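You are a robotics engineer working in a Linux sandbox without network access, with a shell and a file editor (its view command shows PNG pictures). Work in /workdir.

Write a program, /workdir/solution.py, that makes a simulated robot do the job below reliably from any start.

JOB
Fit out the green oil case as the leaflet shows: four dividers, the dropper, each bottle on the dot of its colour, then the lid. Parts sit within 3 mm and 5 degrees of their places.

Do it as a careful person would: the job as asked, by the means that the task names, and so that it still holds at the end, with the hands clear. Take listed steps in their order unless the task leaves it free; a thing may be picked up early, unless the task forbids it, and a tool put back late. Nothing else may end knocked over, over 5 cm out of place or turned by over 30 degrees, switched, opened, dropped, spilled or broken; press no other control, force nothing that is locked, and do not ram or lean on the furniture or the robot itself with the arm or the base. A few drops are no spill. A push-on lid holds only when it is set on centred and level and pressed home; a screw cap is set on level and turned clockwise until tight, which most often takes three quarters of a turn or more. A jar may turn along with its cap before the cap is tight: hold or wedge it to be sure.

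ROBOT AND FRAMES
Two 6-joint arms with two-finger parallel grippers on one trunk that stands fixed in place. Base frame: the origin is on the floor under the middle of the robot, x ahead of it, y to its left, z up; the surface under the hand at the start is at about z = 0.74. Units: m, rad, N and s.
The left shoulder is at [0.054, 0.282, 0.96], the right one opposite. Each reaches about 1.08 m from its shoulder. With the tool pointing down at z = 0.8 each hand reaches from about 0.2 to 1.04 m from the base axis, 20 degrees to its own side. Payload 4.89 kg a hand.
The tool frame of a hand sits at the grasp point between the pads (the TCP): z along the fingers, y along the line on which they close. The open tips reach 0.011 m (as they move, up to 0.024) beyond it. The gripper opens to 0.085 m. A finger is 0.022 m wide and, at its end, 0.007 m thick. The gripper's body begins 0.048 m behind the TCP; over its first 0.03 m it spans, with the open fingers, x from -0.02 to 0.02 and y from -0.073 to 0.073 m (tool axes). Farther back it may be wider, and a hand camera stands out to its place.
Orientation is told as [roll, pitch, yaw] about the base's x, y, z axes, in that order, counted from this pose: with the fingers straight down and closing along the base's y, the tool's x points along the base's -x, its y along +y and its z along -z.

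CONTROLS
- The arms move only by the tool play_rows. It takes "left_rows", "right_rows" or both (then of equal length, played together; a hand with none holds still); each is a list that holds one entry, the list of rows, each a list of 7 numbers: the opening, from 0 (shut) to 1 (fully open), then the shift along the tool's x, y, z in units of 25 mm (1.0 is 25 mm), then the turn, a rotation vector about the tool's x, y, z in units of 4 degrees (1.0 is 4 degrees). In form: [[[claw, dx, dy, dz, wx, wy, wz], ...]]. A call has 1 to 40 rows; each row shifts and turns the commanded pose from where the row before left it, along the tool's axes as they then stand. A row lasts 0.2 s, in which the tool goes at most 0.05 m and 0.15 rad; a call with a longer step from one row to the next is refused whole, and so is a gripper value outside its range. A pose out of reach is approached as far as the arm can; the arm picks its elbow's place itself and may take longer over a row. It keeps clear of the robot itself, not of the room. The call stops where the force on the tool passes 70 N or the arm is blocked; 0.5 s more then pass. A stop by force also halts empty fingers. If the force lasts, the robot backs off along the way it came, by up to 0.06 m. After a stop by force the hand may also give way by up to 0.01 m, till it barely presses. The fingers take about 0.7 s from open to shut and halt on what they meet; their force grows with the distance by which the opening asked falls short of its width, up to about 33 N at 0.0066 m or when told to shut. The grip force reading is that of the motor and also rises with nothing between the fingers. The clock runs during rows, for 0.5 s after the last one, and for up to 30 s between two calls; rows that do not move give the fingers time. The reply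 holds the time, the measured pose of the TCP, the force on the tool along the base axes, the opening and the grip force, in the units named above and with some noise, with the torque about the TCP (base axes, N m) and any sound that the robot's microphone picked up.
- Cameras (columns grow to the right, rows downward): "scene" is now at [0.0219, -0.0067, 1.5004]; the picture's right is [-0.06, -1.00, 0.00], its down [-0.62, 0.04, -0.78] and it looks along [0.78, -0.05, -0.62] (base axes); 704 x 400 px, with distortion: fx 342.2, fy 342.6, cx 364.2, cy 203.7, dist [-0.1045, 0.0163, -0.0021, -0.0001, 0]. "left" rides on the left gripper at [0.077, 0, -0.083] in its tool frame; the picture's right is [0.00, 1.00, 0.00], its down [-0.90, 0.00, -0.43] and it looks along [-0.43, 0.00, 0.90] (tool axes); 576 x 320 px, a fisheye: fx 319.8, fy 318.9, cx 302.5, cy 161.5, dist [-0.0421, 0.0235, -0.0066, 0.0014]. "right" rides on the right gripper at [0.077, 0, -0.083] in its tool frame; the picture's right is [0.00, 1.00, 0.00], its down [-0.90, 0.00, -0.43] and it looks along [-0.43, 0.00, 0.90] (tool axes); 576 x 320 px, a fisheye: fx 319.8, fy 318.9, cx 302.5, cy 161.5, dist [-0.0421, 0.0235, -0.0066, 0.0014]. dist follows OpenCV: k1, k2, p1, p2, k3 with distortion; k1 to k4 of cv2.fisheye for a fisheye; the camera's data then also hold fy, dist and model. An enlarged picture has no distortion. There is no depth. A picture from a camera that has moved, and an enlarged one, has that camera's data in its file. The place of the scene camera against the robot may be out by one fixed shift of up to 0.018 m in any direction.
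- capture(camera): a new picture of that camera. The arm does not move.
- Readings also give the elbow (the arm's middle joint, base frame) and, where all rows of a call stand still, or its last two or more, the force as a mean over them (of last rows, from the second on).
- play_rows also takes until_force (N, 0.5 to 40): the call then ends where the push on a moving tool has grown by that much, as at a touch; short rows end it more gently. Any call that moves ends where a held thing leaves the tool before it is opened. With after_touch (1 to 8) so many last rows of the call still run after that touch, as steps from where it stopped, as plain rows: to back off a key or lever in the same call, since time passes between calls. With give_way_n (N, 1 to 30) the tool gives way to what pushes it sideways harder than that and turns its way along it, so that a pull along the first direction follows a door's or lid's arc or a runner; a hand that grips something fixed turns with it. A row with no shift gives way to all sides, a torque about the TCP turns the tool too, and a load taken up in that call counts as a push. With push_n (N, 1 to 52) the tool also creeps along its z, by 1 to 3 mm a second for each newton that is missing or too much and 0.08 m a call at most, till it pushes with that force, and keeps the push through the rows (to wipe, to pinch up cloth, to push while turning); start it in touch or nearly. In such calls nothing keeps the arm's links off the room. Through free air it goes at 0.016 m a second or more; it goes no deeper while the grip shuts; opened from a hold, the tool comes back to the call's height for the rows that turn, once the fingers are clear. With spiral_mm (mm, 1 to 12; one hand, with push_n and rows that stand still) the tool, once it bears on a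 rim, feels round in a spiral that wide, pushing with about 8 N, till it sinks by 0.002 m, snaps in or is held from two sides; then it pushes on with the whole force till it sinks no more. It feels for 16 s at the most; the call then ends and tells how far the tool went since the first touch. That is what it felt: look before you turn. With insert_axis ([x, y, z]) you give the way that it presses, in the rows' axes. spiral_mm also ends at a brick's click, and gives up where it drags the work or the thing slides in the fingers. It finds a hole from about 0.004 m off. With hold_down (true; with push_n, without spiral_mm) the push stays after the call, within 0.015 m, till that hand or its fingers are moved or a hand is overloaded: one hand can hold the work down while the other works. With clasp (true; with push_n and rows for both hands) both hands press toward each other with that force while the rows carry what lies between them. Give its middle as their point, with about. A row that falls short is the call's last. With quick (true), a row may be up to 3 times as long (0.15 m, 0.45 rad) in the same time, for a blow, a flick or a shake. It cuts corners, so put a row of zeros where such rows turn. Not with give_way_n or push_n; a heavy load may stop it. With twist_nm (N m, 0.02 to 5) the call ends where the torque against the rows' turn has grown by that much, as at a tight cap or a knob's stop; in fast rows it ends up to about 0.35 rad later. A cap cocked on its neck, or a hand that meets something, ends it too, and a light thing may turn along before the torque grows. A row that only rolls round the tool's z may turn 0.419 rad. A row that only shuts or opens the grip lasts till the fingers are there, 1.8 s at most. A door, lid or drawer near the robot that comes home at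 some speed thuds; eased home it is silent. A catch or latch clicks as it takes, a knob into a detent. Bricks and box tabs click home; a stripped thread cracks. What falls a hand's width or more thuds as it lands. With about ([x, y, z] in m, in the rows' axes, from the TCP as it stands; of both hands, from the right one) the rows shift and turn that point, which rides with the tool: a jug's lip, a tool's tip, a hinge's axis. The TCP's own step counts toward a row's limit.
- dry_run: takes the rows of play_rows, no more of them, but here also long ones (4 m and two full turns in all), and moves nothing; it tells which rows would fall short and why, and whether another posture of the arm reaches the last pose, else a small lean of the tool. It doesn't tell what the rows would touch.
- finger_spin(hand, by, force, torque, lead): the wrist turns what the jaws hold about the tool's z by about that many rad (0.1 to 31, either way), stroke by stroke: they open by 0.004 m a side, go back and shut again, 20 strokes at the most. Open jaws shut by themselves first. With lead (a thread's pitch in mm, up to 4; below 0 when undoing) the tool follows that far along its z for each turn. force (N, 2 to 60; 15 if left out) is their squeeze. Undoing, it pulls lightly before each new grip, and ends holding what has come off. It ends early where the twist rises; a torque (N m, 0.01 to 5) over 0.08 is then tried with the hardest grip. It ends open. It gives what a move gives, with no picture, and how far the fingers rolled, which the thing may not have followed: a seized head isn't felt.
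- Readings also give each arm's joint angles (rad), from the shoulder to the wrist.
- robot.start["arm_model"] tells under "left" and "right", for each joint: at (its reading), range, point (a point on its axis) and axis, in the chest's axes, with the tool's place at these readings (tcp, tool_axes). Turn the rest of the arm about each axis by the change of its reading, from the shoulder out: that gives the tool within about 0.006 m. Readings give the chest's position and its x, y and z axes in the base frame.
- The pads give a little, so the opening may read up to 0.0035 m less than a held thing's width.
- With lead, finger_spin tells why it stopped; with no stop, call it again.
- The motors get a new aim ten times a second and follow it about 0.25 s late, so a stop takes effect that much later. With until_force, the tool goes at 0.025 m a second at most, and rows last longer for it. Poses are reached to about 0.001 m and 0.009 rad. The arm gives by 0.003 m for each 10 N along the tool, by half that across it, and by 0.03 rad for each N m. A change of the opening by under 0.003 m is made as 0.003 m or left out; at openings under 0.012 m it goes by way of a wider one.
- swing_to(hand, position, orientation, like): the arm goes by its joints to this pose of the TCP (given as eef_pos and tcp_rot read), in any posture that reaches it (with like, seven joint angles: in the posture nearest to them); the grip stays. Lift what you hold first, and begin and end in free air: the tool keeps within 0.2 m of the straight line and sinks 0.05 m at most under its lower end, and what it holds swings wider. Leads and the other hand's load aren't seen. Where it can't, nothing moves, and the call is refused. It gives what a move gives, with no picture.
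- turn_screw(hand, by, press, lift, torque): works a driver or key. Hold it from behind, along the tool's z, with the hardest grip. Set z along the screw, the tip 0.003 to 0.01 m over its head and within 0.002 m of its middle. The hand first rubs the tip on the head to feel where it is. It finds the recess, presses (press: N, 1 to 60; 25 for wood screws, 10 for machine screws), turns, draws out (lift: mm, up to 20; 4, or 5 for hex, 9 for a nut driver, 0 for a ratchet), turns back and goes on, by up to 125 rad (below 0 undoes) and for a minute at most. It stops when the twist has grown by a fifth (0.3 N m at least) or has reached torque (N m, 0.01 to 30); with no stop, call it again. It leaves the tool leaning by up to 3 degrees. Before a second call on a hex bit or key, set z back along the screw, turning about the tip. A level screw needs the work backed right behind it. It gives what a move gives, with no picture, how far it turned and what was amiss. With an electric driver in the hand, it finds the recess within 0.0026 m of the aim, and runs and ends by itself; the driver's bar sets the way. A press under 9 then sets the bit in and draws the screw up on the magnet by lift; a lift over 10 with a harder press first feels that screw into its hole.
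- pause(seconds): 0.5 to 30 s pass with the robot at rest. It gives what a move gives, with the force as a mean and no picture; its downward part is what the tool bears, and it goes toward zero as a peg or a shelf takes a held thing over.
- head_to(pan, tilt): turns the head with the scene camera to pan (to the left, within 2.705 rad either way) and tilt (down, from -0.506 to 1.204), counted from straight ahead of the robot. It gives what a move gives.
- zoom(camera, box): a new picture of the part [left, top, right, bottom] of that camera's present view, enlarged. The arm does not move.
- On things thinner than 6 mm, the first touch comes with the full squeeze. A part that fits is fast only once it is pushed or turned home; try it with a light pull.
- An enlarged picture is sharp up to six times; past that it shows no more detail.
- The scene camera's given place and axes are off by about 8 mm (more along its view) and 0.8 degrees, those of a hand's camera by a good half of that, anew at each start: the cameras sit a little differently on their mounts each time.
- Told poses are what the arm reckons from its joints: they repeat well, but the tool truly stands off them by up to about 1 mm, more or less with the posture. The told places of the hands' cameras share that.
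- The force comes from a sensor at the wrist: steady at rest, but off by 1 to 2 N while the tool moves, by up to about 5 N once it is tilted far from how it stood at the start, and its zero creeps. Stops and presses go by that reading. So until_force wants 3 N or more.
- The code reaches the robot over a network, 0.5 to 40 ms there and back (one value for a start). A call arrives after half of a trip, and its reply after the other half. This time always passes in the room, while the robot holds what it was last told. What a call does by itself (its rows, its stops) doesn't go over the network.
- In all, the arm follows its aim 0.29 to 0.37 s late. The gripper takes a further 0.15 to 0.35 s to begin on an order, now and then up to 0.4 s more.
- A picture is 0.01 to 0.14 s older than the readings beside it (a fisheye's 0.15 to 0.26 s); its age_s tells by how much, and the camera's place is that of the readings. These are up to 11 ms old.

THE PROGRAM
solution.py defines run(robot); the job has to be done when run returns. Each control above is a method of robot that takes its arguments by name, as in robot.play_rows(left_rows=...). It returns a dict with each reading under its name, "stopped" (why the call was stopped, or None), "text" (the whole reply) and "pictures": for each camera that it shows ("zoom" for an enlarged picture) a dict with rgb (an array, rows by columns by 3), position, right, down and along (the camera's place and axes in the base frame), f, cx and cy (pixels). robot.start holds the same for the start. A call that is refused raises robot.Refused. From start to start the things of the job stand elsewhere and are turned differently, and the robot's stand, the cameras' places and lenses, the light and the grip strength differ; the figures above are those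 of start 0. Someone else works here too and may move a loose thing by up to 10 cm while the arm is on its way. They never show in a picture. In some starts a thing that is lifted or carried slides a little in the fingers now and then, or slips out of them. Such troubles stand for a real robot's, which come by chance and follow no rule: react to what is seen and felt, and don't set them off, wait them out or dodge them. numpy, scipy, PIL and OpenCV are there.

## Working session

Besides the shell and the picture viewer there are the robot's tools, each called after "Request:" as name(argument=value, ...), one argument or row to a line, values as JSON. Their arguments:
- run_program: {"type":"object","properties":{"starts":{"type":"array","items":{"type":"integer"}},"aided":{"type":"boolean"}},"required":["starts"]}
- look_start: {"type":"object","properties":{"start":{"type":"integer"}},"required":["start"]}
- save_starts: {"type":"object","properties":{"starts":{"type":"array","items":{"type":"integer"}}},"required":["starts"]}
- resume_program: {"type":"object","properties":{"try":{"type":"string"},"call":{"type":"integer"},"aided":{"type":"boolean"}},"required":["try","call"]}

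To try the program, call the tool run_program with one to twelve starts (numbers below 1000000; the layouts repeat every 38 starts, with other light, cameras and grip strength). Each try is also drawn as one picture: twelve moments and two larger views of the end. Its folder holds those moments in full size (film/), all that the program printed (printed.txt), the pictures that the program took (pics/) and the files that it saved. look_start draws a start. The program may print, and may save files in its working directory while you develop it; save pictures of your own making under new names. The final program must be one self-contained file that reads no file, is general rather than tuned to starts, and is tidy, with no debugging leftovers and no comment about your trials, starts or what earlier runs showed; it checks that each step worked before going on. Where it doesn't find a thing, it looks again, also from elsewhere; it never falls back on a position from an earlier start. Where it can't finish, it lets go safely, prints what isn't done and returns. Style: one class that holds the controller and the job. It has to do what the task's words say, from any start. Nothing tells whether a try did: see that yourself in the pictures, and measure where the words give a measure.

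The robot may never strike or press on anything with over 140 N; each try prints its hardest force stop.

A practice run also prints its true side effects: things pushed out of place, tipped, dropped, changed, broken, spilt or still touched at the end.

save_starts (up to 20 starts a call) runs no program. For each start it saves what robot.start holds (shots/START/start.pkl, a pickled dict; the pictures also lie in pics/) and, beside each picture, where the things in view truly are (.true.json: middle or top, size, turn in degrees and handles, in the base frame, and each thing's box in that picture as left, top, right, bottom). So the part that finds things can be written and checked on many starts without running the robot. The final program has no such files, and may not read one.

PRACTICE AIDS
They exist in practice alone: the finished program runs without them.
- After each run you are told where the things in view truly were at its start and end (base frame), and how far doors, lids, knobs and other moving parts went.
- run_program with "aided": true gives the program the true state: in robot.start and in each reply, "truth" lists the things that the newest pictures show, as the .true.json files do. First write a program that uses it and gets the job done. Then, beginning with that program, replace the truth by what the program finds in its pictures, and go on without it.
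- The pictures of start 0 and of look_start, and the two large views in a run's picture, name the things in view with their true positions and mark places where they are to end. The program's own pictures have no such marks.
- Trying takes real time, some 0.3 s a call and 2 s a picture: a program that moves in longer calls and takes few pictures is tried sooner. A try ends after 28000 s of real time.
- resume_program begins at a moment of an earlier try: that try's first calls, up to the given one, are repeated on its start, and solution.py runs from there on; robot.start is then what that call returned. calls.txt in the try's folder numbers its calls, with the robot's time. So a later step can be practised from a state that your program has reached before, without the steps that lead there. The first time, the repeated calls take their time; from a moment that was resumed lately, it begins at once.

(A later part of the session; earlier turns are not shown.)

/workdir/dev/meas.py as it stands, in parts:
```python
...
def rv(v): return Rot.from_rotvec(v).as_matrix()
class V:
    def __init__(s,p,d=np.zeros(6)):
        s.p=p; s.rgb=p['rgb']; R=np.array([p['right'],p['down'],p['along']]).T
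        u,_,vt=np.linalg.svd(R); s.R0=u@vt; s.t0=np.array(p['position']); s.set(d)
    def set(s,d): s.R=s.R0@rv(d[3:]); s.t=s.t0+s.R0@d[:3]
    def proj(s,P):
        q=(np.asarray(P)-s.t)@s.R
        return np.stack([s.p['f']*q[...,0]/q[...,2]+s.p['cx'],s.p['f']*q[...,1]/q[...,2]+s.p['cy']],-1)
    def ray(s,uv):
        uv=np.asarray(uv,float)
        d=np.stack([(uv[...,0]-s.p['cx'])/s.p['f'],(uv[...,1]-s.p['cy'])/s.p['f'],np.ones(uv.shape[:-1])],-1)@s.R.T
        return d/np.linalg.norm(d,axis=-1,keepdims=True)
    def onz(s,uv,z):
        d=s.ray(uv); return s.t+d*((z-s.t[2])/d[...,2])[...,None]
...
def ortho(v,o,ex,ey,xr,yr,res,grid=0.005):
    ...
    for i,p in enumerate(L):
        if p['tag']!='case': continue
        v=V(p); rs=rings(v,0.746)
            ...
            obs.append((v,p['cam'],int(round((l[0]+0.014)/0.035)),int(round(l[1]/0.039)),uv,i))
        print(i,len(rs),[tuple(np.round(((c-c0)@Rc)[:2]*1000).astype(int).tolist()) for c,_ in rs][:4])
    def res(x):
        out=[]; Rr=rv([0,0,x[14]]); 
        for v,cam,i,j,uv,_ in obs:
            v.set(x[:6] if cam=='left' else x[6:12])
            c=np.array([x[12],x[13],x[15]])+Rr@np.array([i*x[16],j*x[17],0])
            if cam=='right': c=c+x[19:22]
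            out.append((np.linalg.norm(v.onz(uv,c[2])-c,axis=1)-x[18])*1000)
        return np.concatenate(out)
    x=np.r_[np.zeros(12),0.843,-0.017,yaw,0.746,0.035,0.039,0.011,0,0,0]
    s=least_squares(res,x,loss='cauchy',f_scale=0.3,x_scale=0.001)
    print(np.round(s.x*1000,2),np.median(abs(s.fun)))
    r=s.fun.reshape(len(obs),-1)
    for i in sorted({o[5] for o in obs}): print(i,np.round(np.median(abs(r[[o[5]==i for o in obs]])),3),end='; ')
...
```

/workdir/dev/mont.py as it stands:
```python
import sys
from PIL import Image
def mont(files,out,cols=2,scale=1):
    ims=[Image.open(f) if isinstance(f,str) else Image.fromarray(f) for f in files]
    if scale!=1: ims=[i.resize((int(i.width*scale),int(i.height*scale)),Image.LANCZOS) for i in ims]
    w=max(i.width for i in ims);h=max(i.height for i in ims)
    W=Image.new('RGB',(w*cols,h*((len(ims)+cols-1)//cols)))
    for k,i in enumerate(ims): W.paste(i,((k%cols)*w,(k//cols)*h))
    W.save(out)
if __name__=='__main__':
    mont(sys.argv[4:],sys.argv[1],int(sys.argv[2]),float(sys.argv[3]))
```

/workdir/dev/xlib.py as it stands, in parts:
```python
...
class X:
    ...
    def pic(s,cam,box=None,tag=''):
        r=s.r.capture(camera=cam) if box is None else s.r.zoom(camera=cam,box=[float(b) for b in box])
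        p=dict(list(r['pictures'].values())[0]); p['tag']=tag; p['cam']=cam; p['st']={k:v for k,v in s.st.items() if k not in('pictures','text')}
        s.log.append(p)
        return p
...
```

View /workdir/view/a.png

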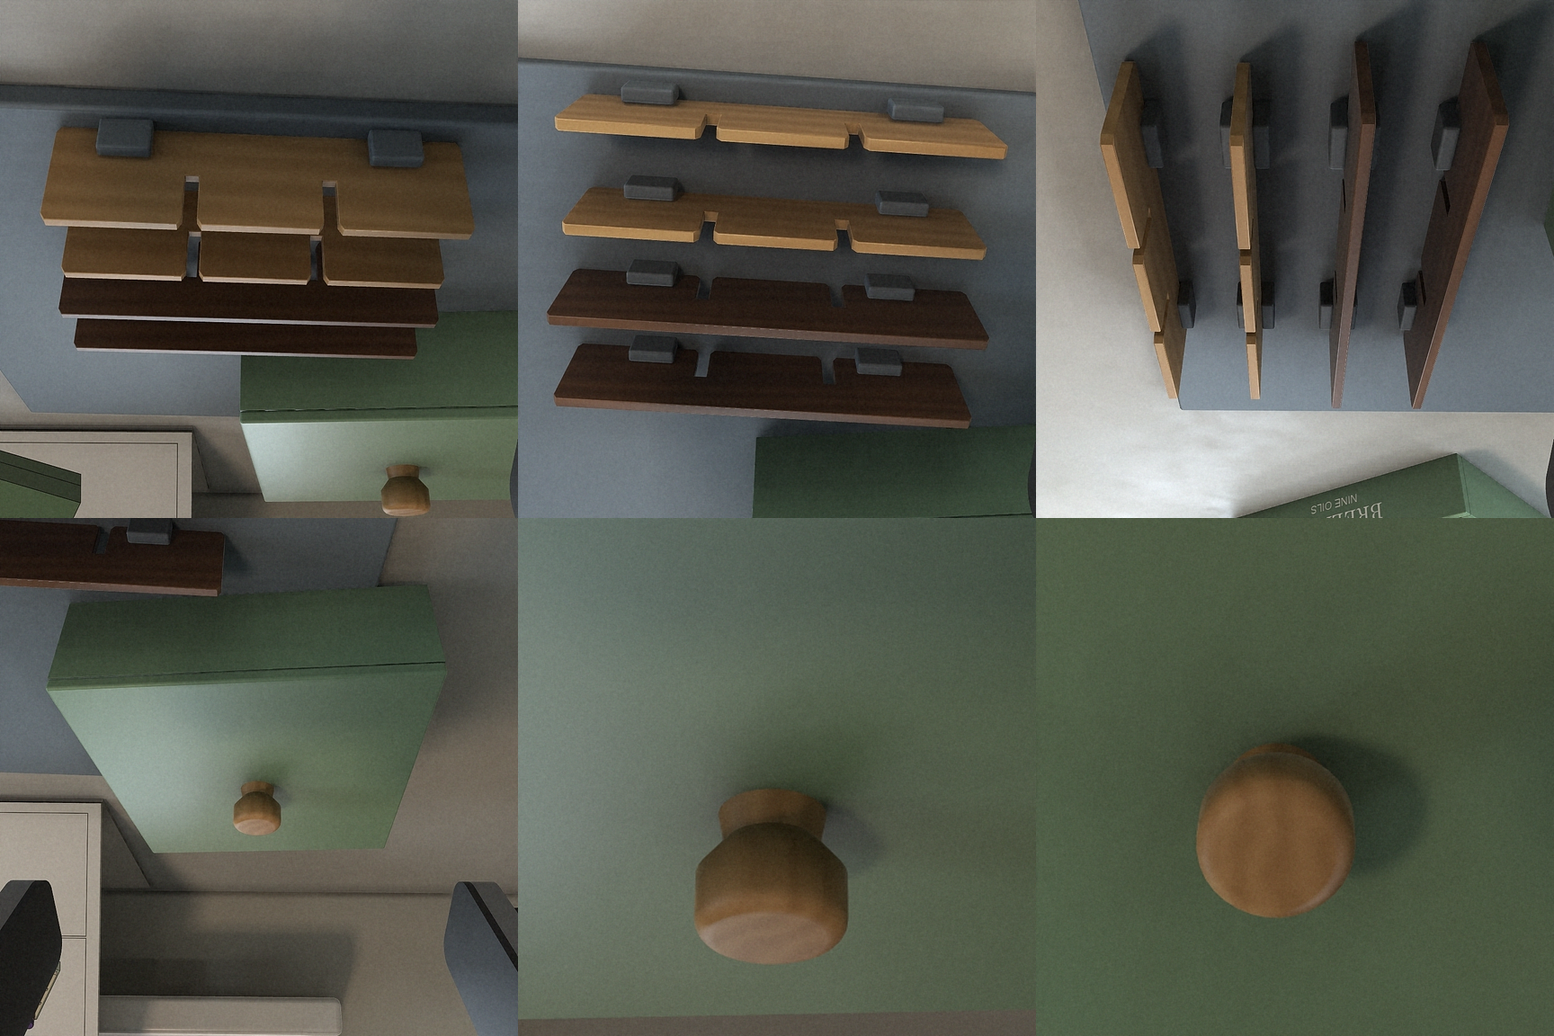

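View /workdir/view/b.png

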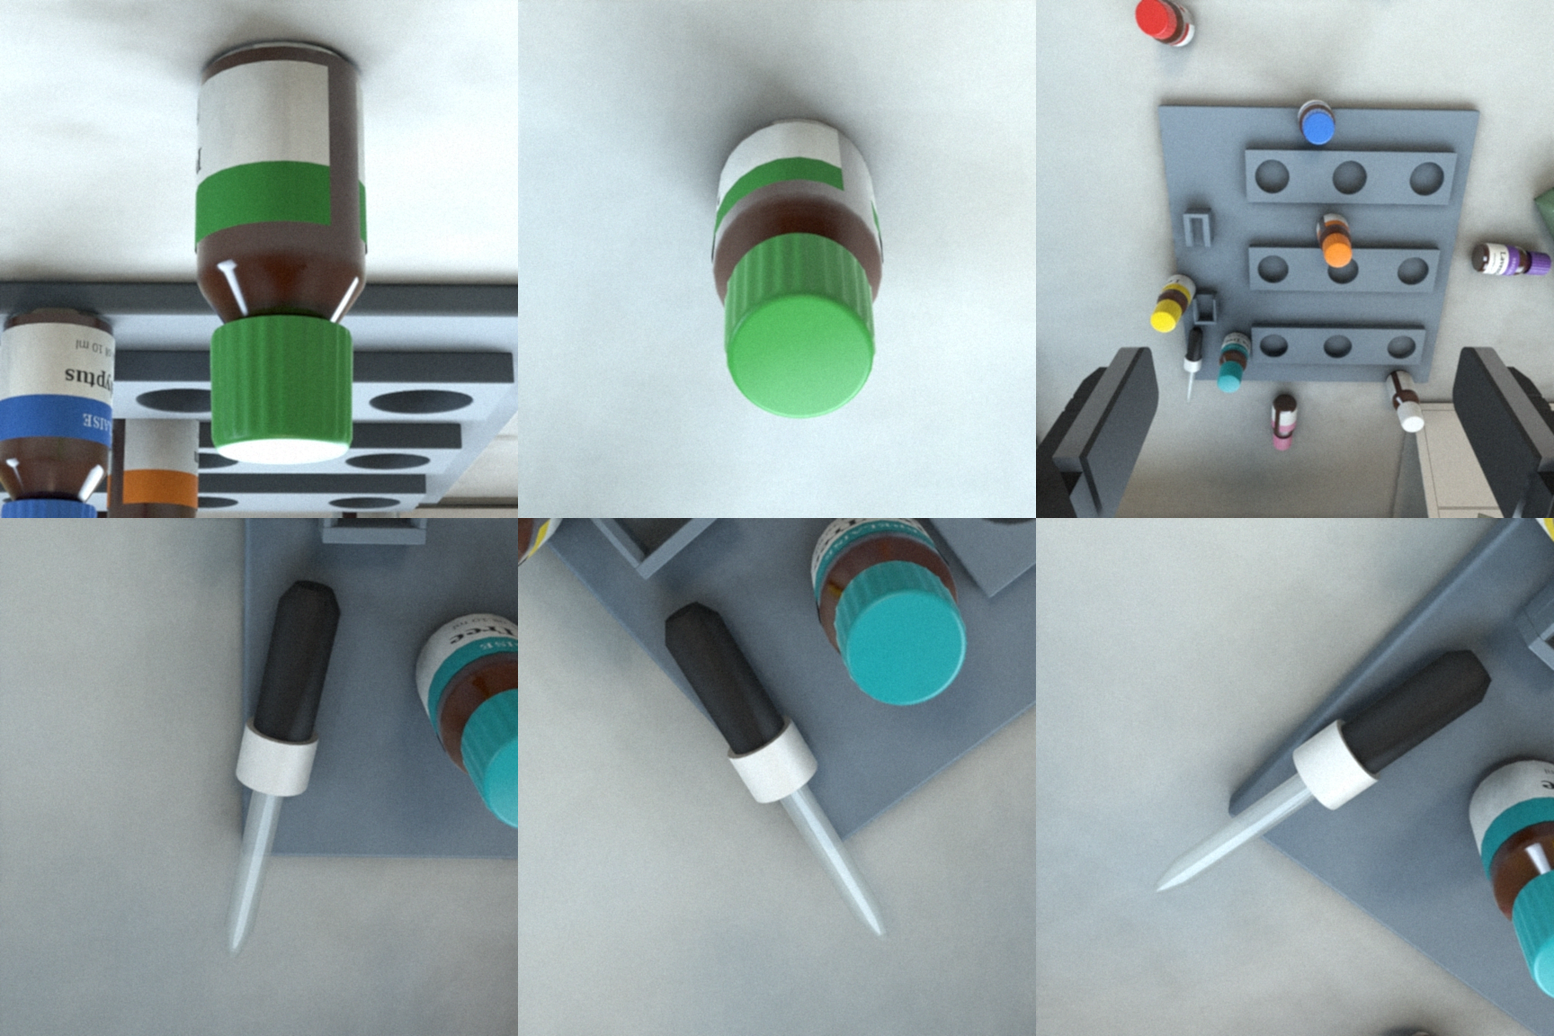

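View /workdir/view/c.png

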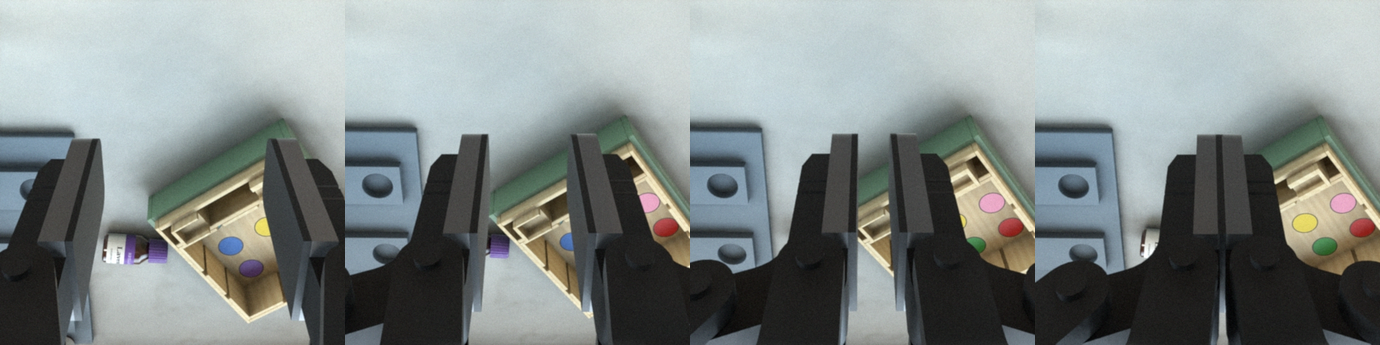

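```bash
cd /workdir/dev; python3 - <<'E'
import re
s=open('meas.py').read()
s=s.replace("if p['tag']!='case': continue","if p['tag']!='case' or i in (18,40,0): continue")
s=s.replace("        return np.concatenate(out)","        out.append(np.array([x[16]-0.036,x[17]-0.04])*1e6); return np.concatenate(out)")
s=s.replace("r=s.fun.reshape","r=s.fun[:-2].reshape").replace("yaw,0.746,0.035,0.039","yaw,0.746,0.036,0.04").replace("        print(i,len(rs)","        0 and print(i,len(rs)")
open('meas.py','w').write(s)
E
python3 meas.py; cat > m2.py <<'E'
from meas import *
from mont import mont
L=pickle.load(open('/workdir/runs/005_start0/log.pkl','rb')); x=np.load('cal0.npy')
Rc=rv([0,0,x[14]]); o=np.array([x[12],x[13],0.74]); ex,ey,ez=Rc.T
def tri(pts):
    A=np.zeros((3,3));b=np.zeros(3)
    for i,uv in pts:
        v=V(L[i],x[:6]); d=v.ray(uv); M=np.eye(3)-np.outer(d,d); A+=M; b+=M@v.t
    P=np.linalg.solve(A,b); return np.round((P-o)@Rc*1000,2),[np.round(V(L[i],x[:6]).proj(P)-uv,1).tolist() for i,uv in pts]
if __name__=='__main__':
    # rim corners
    print('wood corner +x+y',tri([(5,(52,68)),(6,(40,152))]))
    print('wood corner +x-y',tri([(5,(532,73)),(6,(528,157)),(17,(24,93))]))
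    print('wood corner -x+y',tri([(5,(115,476)),(6,(144,416))]))
    print('wood corner -x-y',tri([(5,(459,480)),(6,(424,418)),(17,(546,98))]))
    print('green +x+y',tri([(5,(43,46)),(6,(23,121))]))
    print('green +x-y',tri([(5,(541,53)),(6,(545,127)),(17,(15,69))]))
    print('saddle',tri([(5,(95,85)),(6,(86,182))]),tri([(5,(490,91)),(6,(479,187))]))
E
python3 m2.py
```

```text
[ 2.18000e+00 -5.50000e-01  8.82000e+00  3.90000e+00 -1.91000e+00
  2.34000e+00 -2.92000e+00 -1.17000e+00  2.60000e-01  7.60000e-01
  5.40000e-01  1.27900e+01  8.41580e+02 -1.70300e+01 -2.52804e+03
  7.44340e+02  3.60000e+01  4.00000e+01  1.15400e+01  9.10000e-01
 -1.20000e+00  1.66000e+00] 0.07814077497038385
5 0.098; 6 0.123; 11 0.068; 12 0.211; 17 0.041; 23 0.063; 24 0.078; 25 0.065; 41 0.139; 42 0.079; 43 0.09; 44 0.097; wood corner +x+y (array([82.6 , 65.39, 33.98]), [[0.4, 0.1], [-0.5, 0.0]])
wood corner +x-y (array([ 83.09, -64.85,  35.25]), [[-2.0, -0.0], [-1.2, 1.3], [-1.8, -2.8]])
wood corner -x+y (array([-58.93,  63.43,  37.95]), [[1.0, -0.1], [-0.8, 0.1]])
wood corner -x-y (array([-59.07, -64.86,  37.95]), [[0.4, 0.1], [-0.0, -0.2], [0.2, 0.6]])
green +x+y (array([87.97, 69.69, 27.74]), [[-0.5, -0.1], [0.5, -0.0]])
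green +x-y (array([ 87.75, -69.99,  27.65]), [[-0.0, 0.6], [-1.1, -0.0], [-1.1, -0.9]])
saddle (array([79.09, 51.9 , 41.94]), [[-0.7, -0.1], [0.7, -0.0]]) (array([ 78.9 , -51.98,  42.3 ]), [[-1.5, 0.1], [1.4, 0.1]])
```

```bash
cd /workdir/dev; python3 - <<'E'
from m2 import *
ims=[ortho(V(L[i],x[:6]),o+[0,0,0.038],ex,ey,(-0.07,0.095),(-0.075,0.075),0.0002) for i in (25,5)]
mont(ims,'../view/a.png',2)
mont([L[i]['rgb'] for i in (7,9,13,14,28,29)],'../view/b.png',3,0.9)
E
```

```text
(no output)
```

View /workdir/view/a.png

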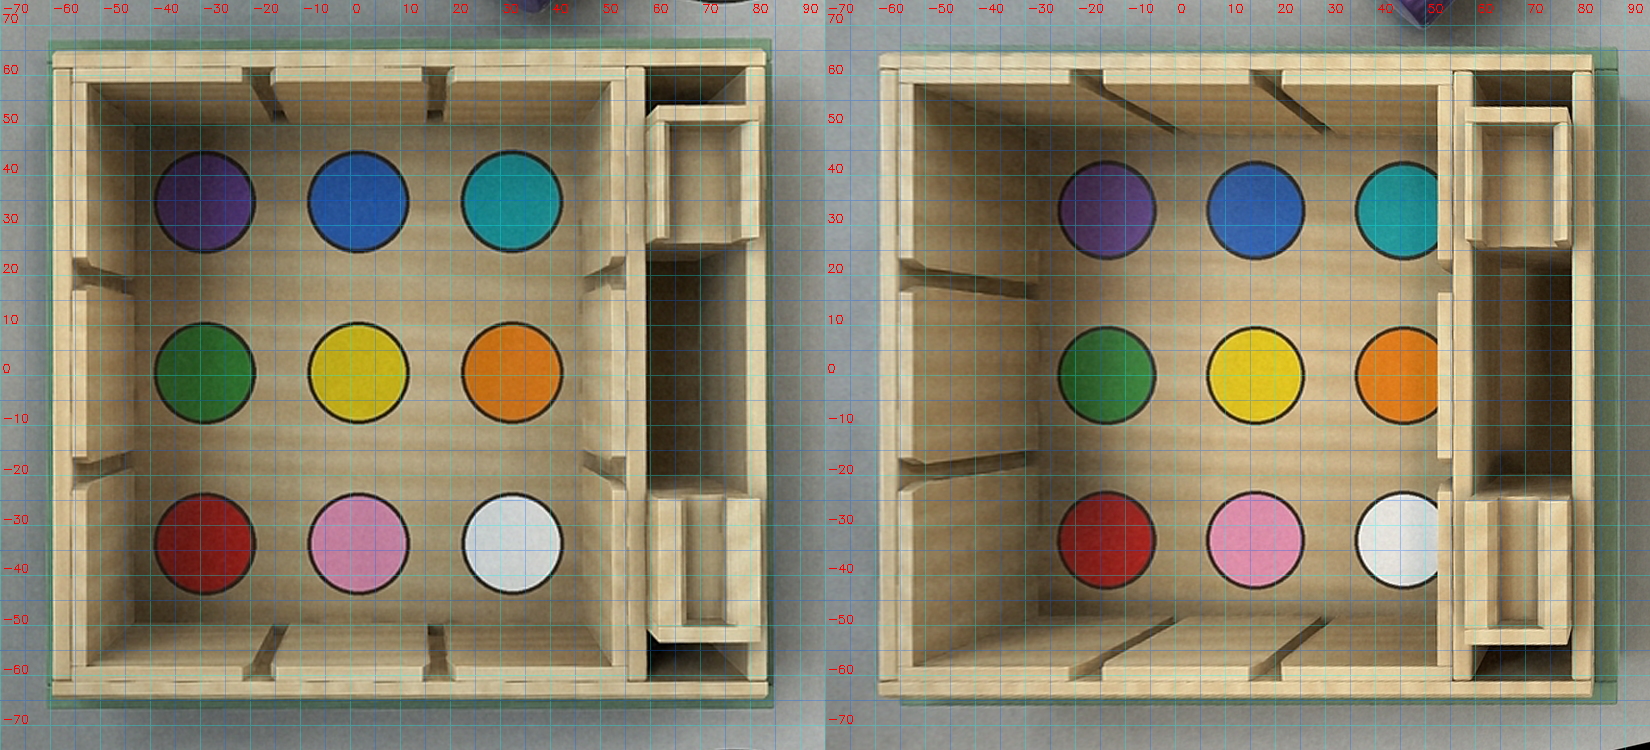

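View /workdir/view/b.png

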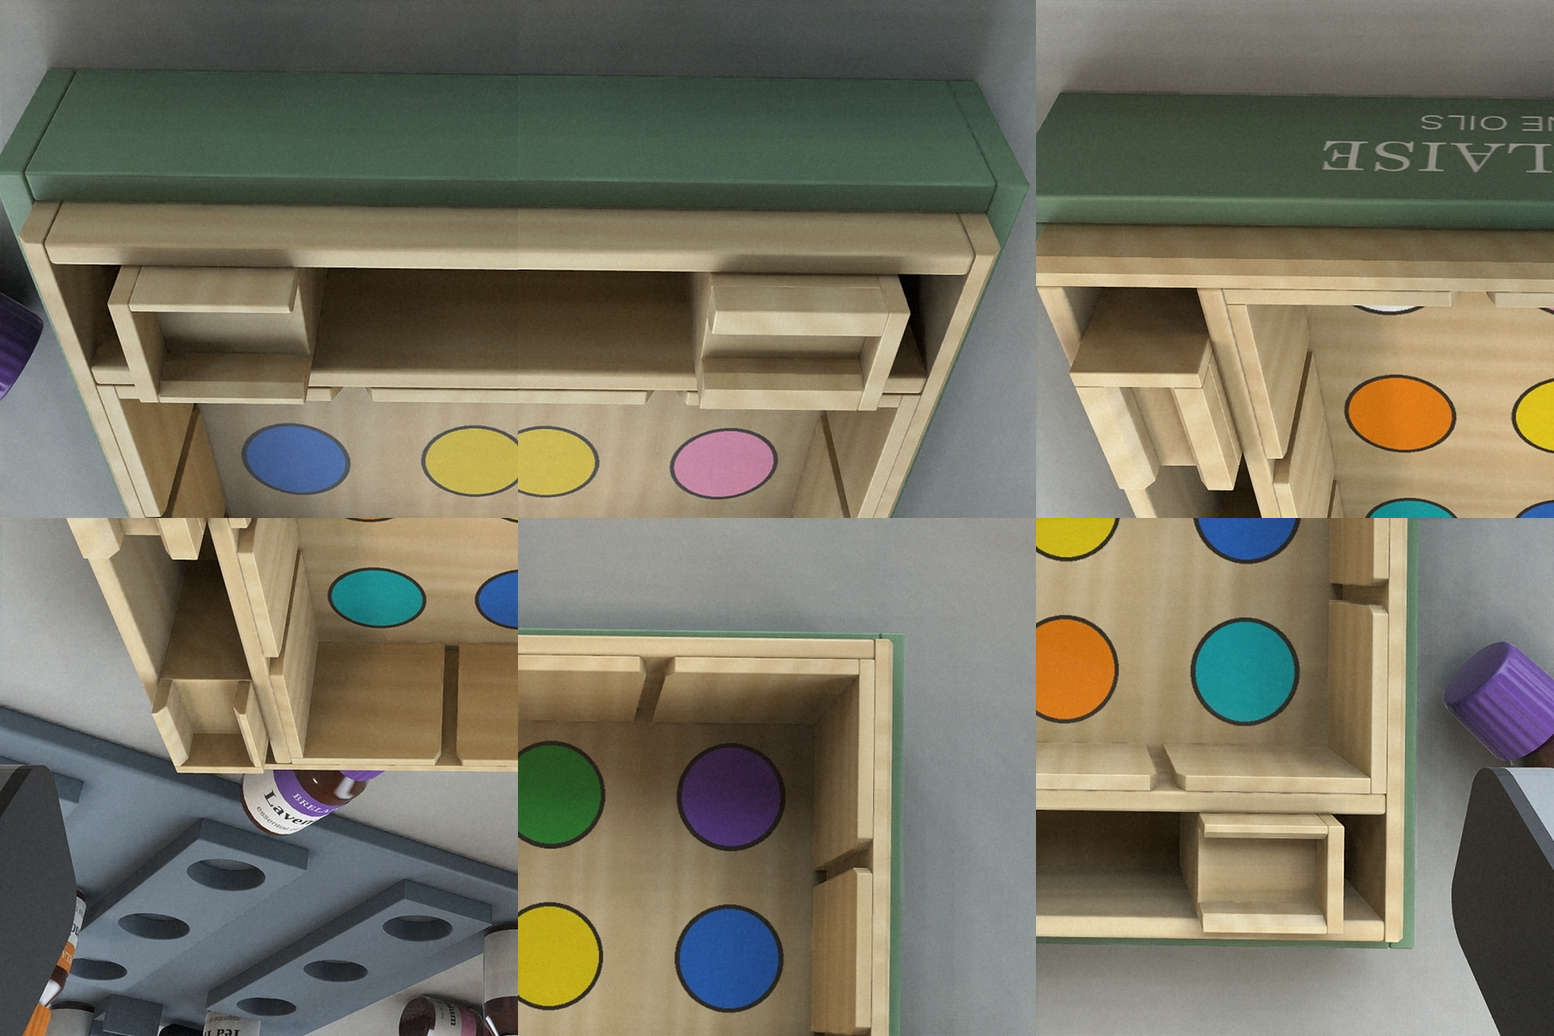

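```bash
cd /workdir/dev; python3 - <<'E'
import pickle,numpy as np,cv2
from mont import mont
ims=[]
for s in range(0,38,2)[:16]:
    p=pickle.load(open(f'../shots/{s}/start.pkl','rb'))['pictures']['scene']
    res=0.003
    xs=np.arange(1.35,0.3,-res); ys=np.arange(0.7,-0.75,-res)
    P=np.stack(np.broadcast_arrays(xs[:,None],ys[None,:],0.74),-1)
    R=np.array([p['right'],p['down'],p['along']]); q=(P-p['position'])@R.T
    K=np.array([[p['f'],0,p['cx']],[0,p['fy'],p['cy']],[0,0,1]])
    uv=cv2.projectPoints(q.reshape(-1,3),np.zeros(3),np.zeros(3),K,p['dist'])[0].reshape(*q.shape[:2],2).astype(np.float32)
    im=cv2.remap(p['rgb'],uv[...,0],uv[...,1],1)
    for x in (0.4,0.6,0.8,1.0,1.1): cv2.line(im,(0,int((1.35-x)/res)),(999,int((1.35-x)/res)),(255,0,0),1)
    for y in (-0.4,0,0.4): cv2.line(im,(int((0.7-y)/res),0),(int((0.7-y)/res),999),(255,0,0),1)
    cv2.putText(im,str(s),(5,20),0,0.7,(255,255,0),2)
    ims.append(im)
mont(ims,'../view/a.png',4,0.9)
E
```

```text
(no output)
```

View /workdir/view/a.png

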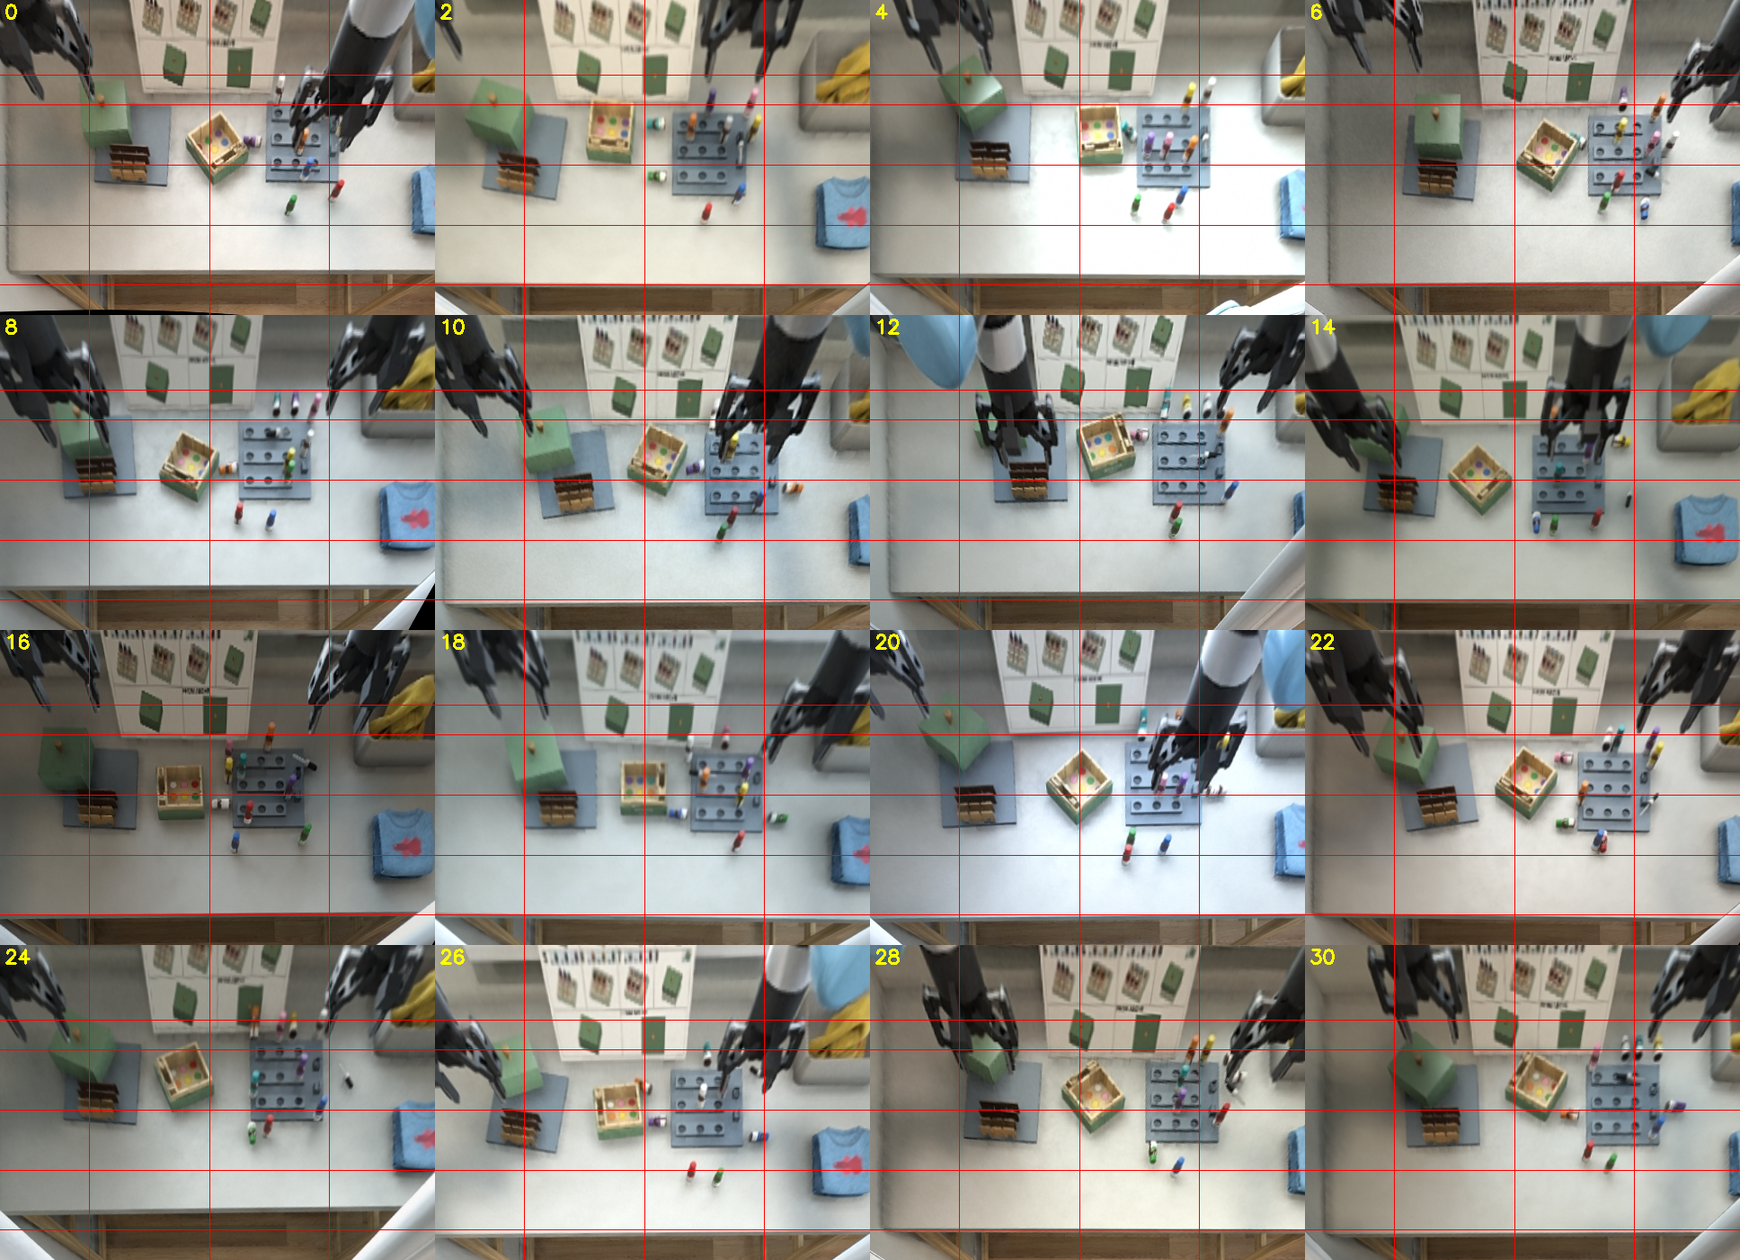

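```bash
cd /workdir/dev; df -h /workdir | tail -1; python3 - <<'E'
from m2 import *
from meas import *
VR=lambda i:V(L[i],x[6:12]); VL=lambda i:V(L[i],x[:6])
def triw(pts):
    A=np.zeros((3,3));b=np.zeros(3)
    for v,uv in pts:
        d=v.ray(np.array(uv)/0.9); M=np.eye(3)-np.outer(d,d); A+=M; b+=M@v.t
    P=np.linalg.solve(A,b); return P
print('cap top',triw([(VR(46),(282,450)),(VR(47),(282,355))]))
tip=triw([(VR(50),(233,435)),(VR(51),(366,420)),(VR(52),(121,372))]); bulb=triw([(VR(50),(314,66)),(VR(51),(168,92)),(VR(52),(440,142))])
print(tip,bulb,np.linalg.norm(tip-bulb))
a=(tip-bulb)/np.linalg.norm(tip-bulb); v=VR(52); s=np.cross(a,v.t-bulb); s/=np.linalg.norm(s)
i1=ortho(v,(tip+bulb)/2,a,s,(-0.055,0.055),(-0.015,0.015),0.000125)
v=VR(45); c=np.array([0.863,-0.139,0.7525]); a=rv([0,0,np.radians(84)])[:,0]; s=np.cross(a,v.t-c); s/=np.linalg.norm(s)
i2=ortho(v,c,a,s,(-0.04,0.04),(-0.02,0.02),0.000125)
kt=triw([(VL(35),(254,418)),(VL(39),(240,325))]); print('knob top',kt)
v=VL(35); s=np.cross([0,0,1],v.t-kt); s/=np.linalg.norm(s)
i3=ortho(v,kt,s,[0,0,1],(-0.02,0.02),(-0.03,0.01),0.000125)
v=VL(30); c=np.array([0.742-0.0015,0.26,0.763]); a=rv([0,0,np.radians(-93.5)])[:,0]
i4=ortho(v,c,a,[0,0,1],(-0.06,0.06),(-0.02,0.02),0.000125)
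W=np.zeros((900,1500,3),np.uint8); W[:i1.shape[0],:i1.shape[1]]=i1; W[250:250+i2.shape[0],:i2.shape[1]]=i2; W[250:250+i3.shape[0],650:650+i3.shape[1]]=i3; W[575:575+i4.shape[0],:i4.shape[1]]=i4
i5=ortho(VR(49),[0.86,-0.32,0.756],[0,-1,0],[1,0,0],(-0.13,0.13),(-0.16,0.16),0.0005,0.01); W[:i5.shape[0],975:975+i5.shape[1]]=i5
cv2.imwrite('../view/a.png',W[...,::-1])
for n,p in (('c1',[(34,(47,168)),(36,None)]),): pass
v=VL(34)
for uv in ((47,168),(446,145),(153,334),(384,331)): print(np.round(v.onz(np.array(uv)/0.9,0.791),4))
print(tri([(7,np.array((107,306))/.9),(1,(0,0))]) if 0 else '')
mont([L[i]['rgb'] for i in (1,3,26,27)],'../view/b.png',4,0.75)
E
```

```text
/dev/vda        252G  1.6G   80G   2% /
cap top [ 0.6399309  -0.26040052  0.79862223]
[ 1.01905257 -0.43330668  0.75631643] [ 0.92973386 -0.41472303  0.75309107] 0.09128848501197369
knob top [0.92512695 0.32927991 0.81061593]
[0.852  0.2557 0.791 ]
[0.841  0.3917 0.791 ]
[1.0035 0.2642 0.791 ]
[0.9985 0.4035 0.791 ]
```

View /workdir/view/a.png

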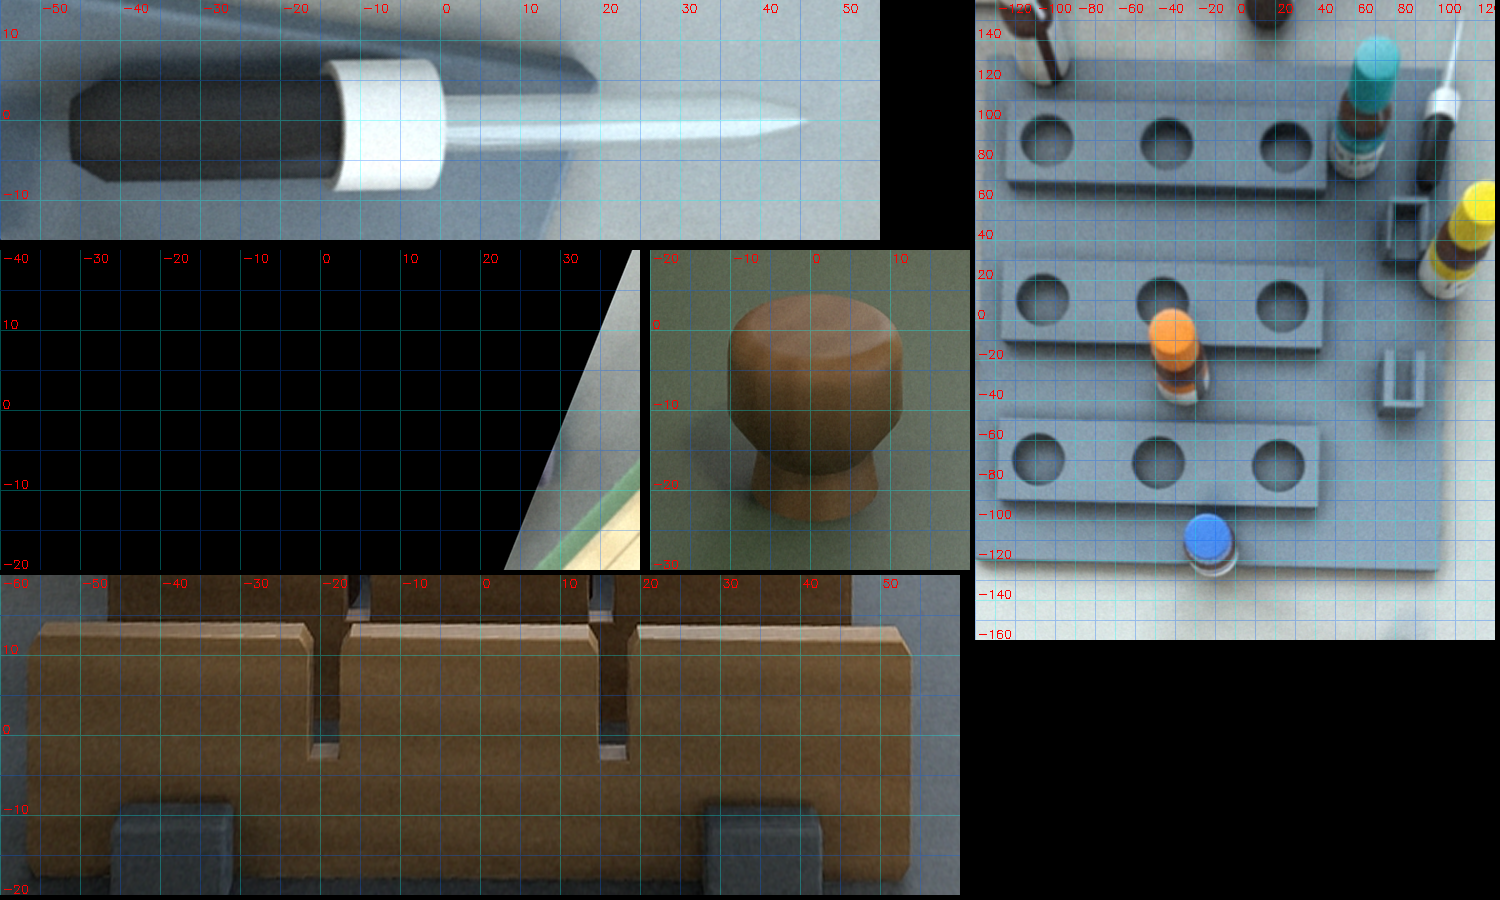

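```bash
cd /workdir/dev; sed -i 's/x\[17\]-0.04\])/x[17]-0.04,x[15]-0.746])/; s/s.fun\[:-2\]/s.fun[:-3]/' meas.py; python3 meas.py; python3 - <<'E'
from m2 import *
from meas import *
VR=lambda i:V(L[i],x[6:12]); VL=lambda i:V(L[i],x[:6])
v=VR(46); c=v.onz(np.array((282,450))/0.9,0.799); c[2]=0.74; s=np.cross([0,0,1],v.t-c); s/=np.linalg.norm(s)
i1=ortho(v,c,s,[0,0,1],(-0.02,0.02),(-0.008,0.067),0.000125)
i2=ortho(VL(7),o+ex*0.0795,ey,ez,(0.015,0.075),(0.02,0.07),0.000125)
i3=ortho(VL(9),o+ex*0.0795,ey,ez,(-0.075,-0.015),(0.02,0.07),0.000125)
i4=ortho(VL(13),o-ey*0.025,ex,ez,(0.045,0.095),(0.025,0.07),0.000125)
i5=ortho(VL(14),o+ey*0.025,ex,ez,(0.045,0.095),(0.025,0.07),0.000125)
i6=ortho(VL(14),o+ey*0.0585,ex,ez,(0.0,0.06),(0.0,0.045),0.000125)
W=np.zeros((800,1620,3),np.uint8)
for im,(a,b) in ((i1,(0,0)),(i2,(0,325)),(i3,(0,810)),(i4,(410,325)),(i5,(410,730)),(i6,(410,1135))): W[a:a+im.shape[0],b:b+im.shape[1]]=im
cv2.imwrite('../view/a.png',W[...,::-1])
E
```

```text
[ 4.80000e-01 -4.20000e-01  7.42000e+00  1.60000e+00  5.31000e+00
 -6.41000e+00 -3.08000e+00 -1.03000e+00  4.70000e-01  1.27000e+00
  1.86000e+00  2.85000e+00  8.41290e+02 -1.71600e+01 -2.51773e+03
  7.46000e+02  3.60000e+01  4.00000e+01  1.15400e+01  1.25000e+00
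 -8.70000e-01 -1.60000e-01] 0.09972420949543905
5 0.207; 6 0.201; 11 0.064; 12 0.914; 17 0.085; 23 0.049; 24 0.069; 25 0.2; 41 0.105; 42 0.07; 43 0.084; 44 0.093; 
```

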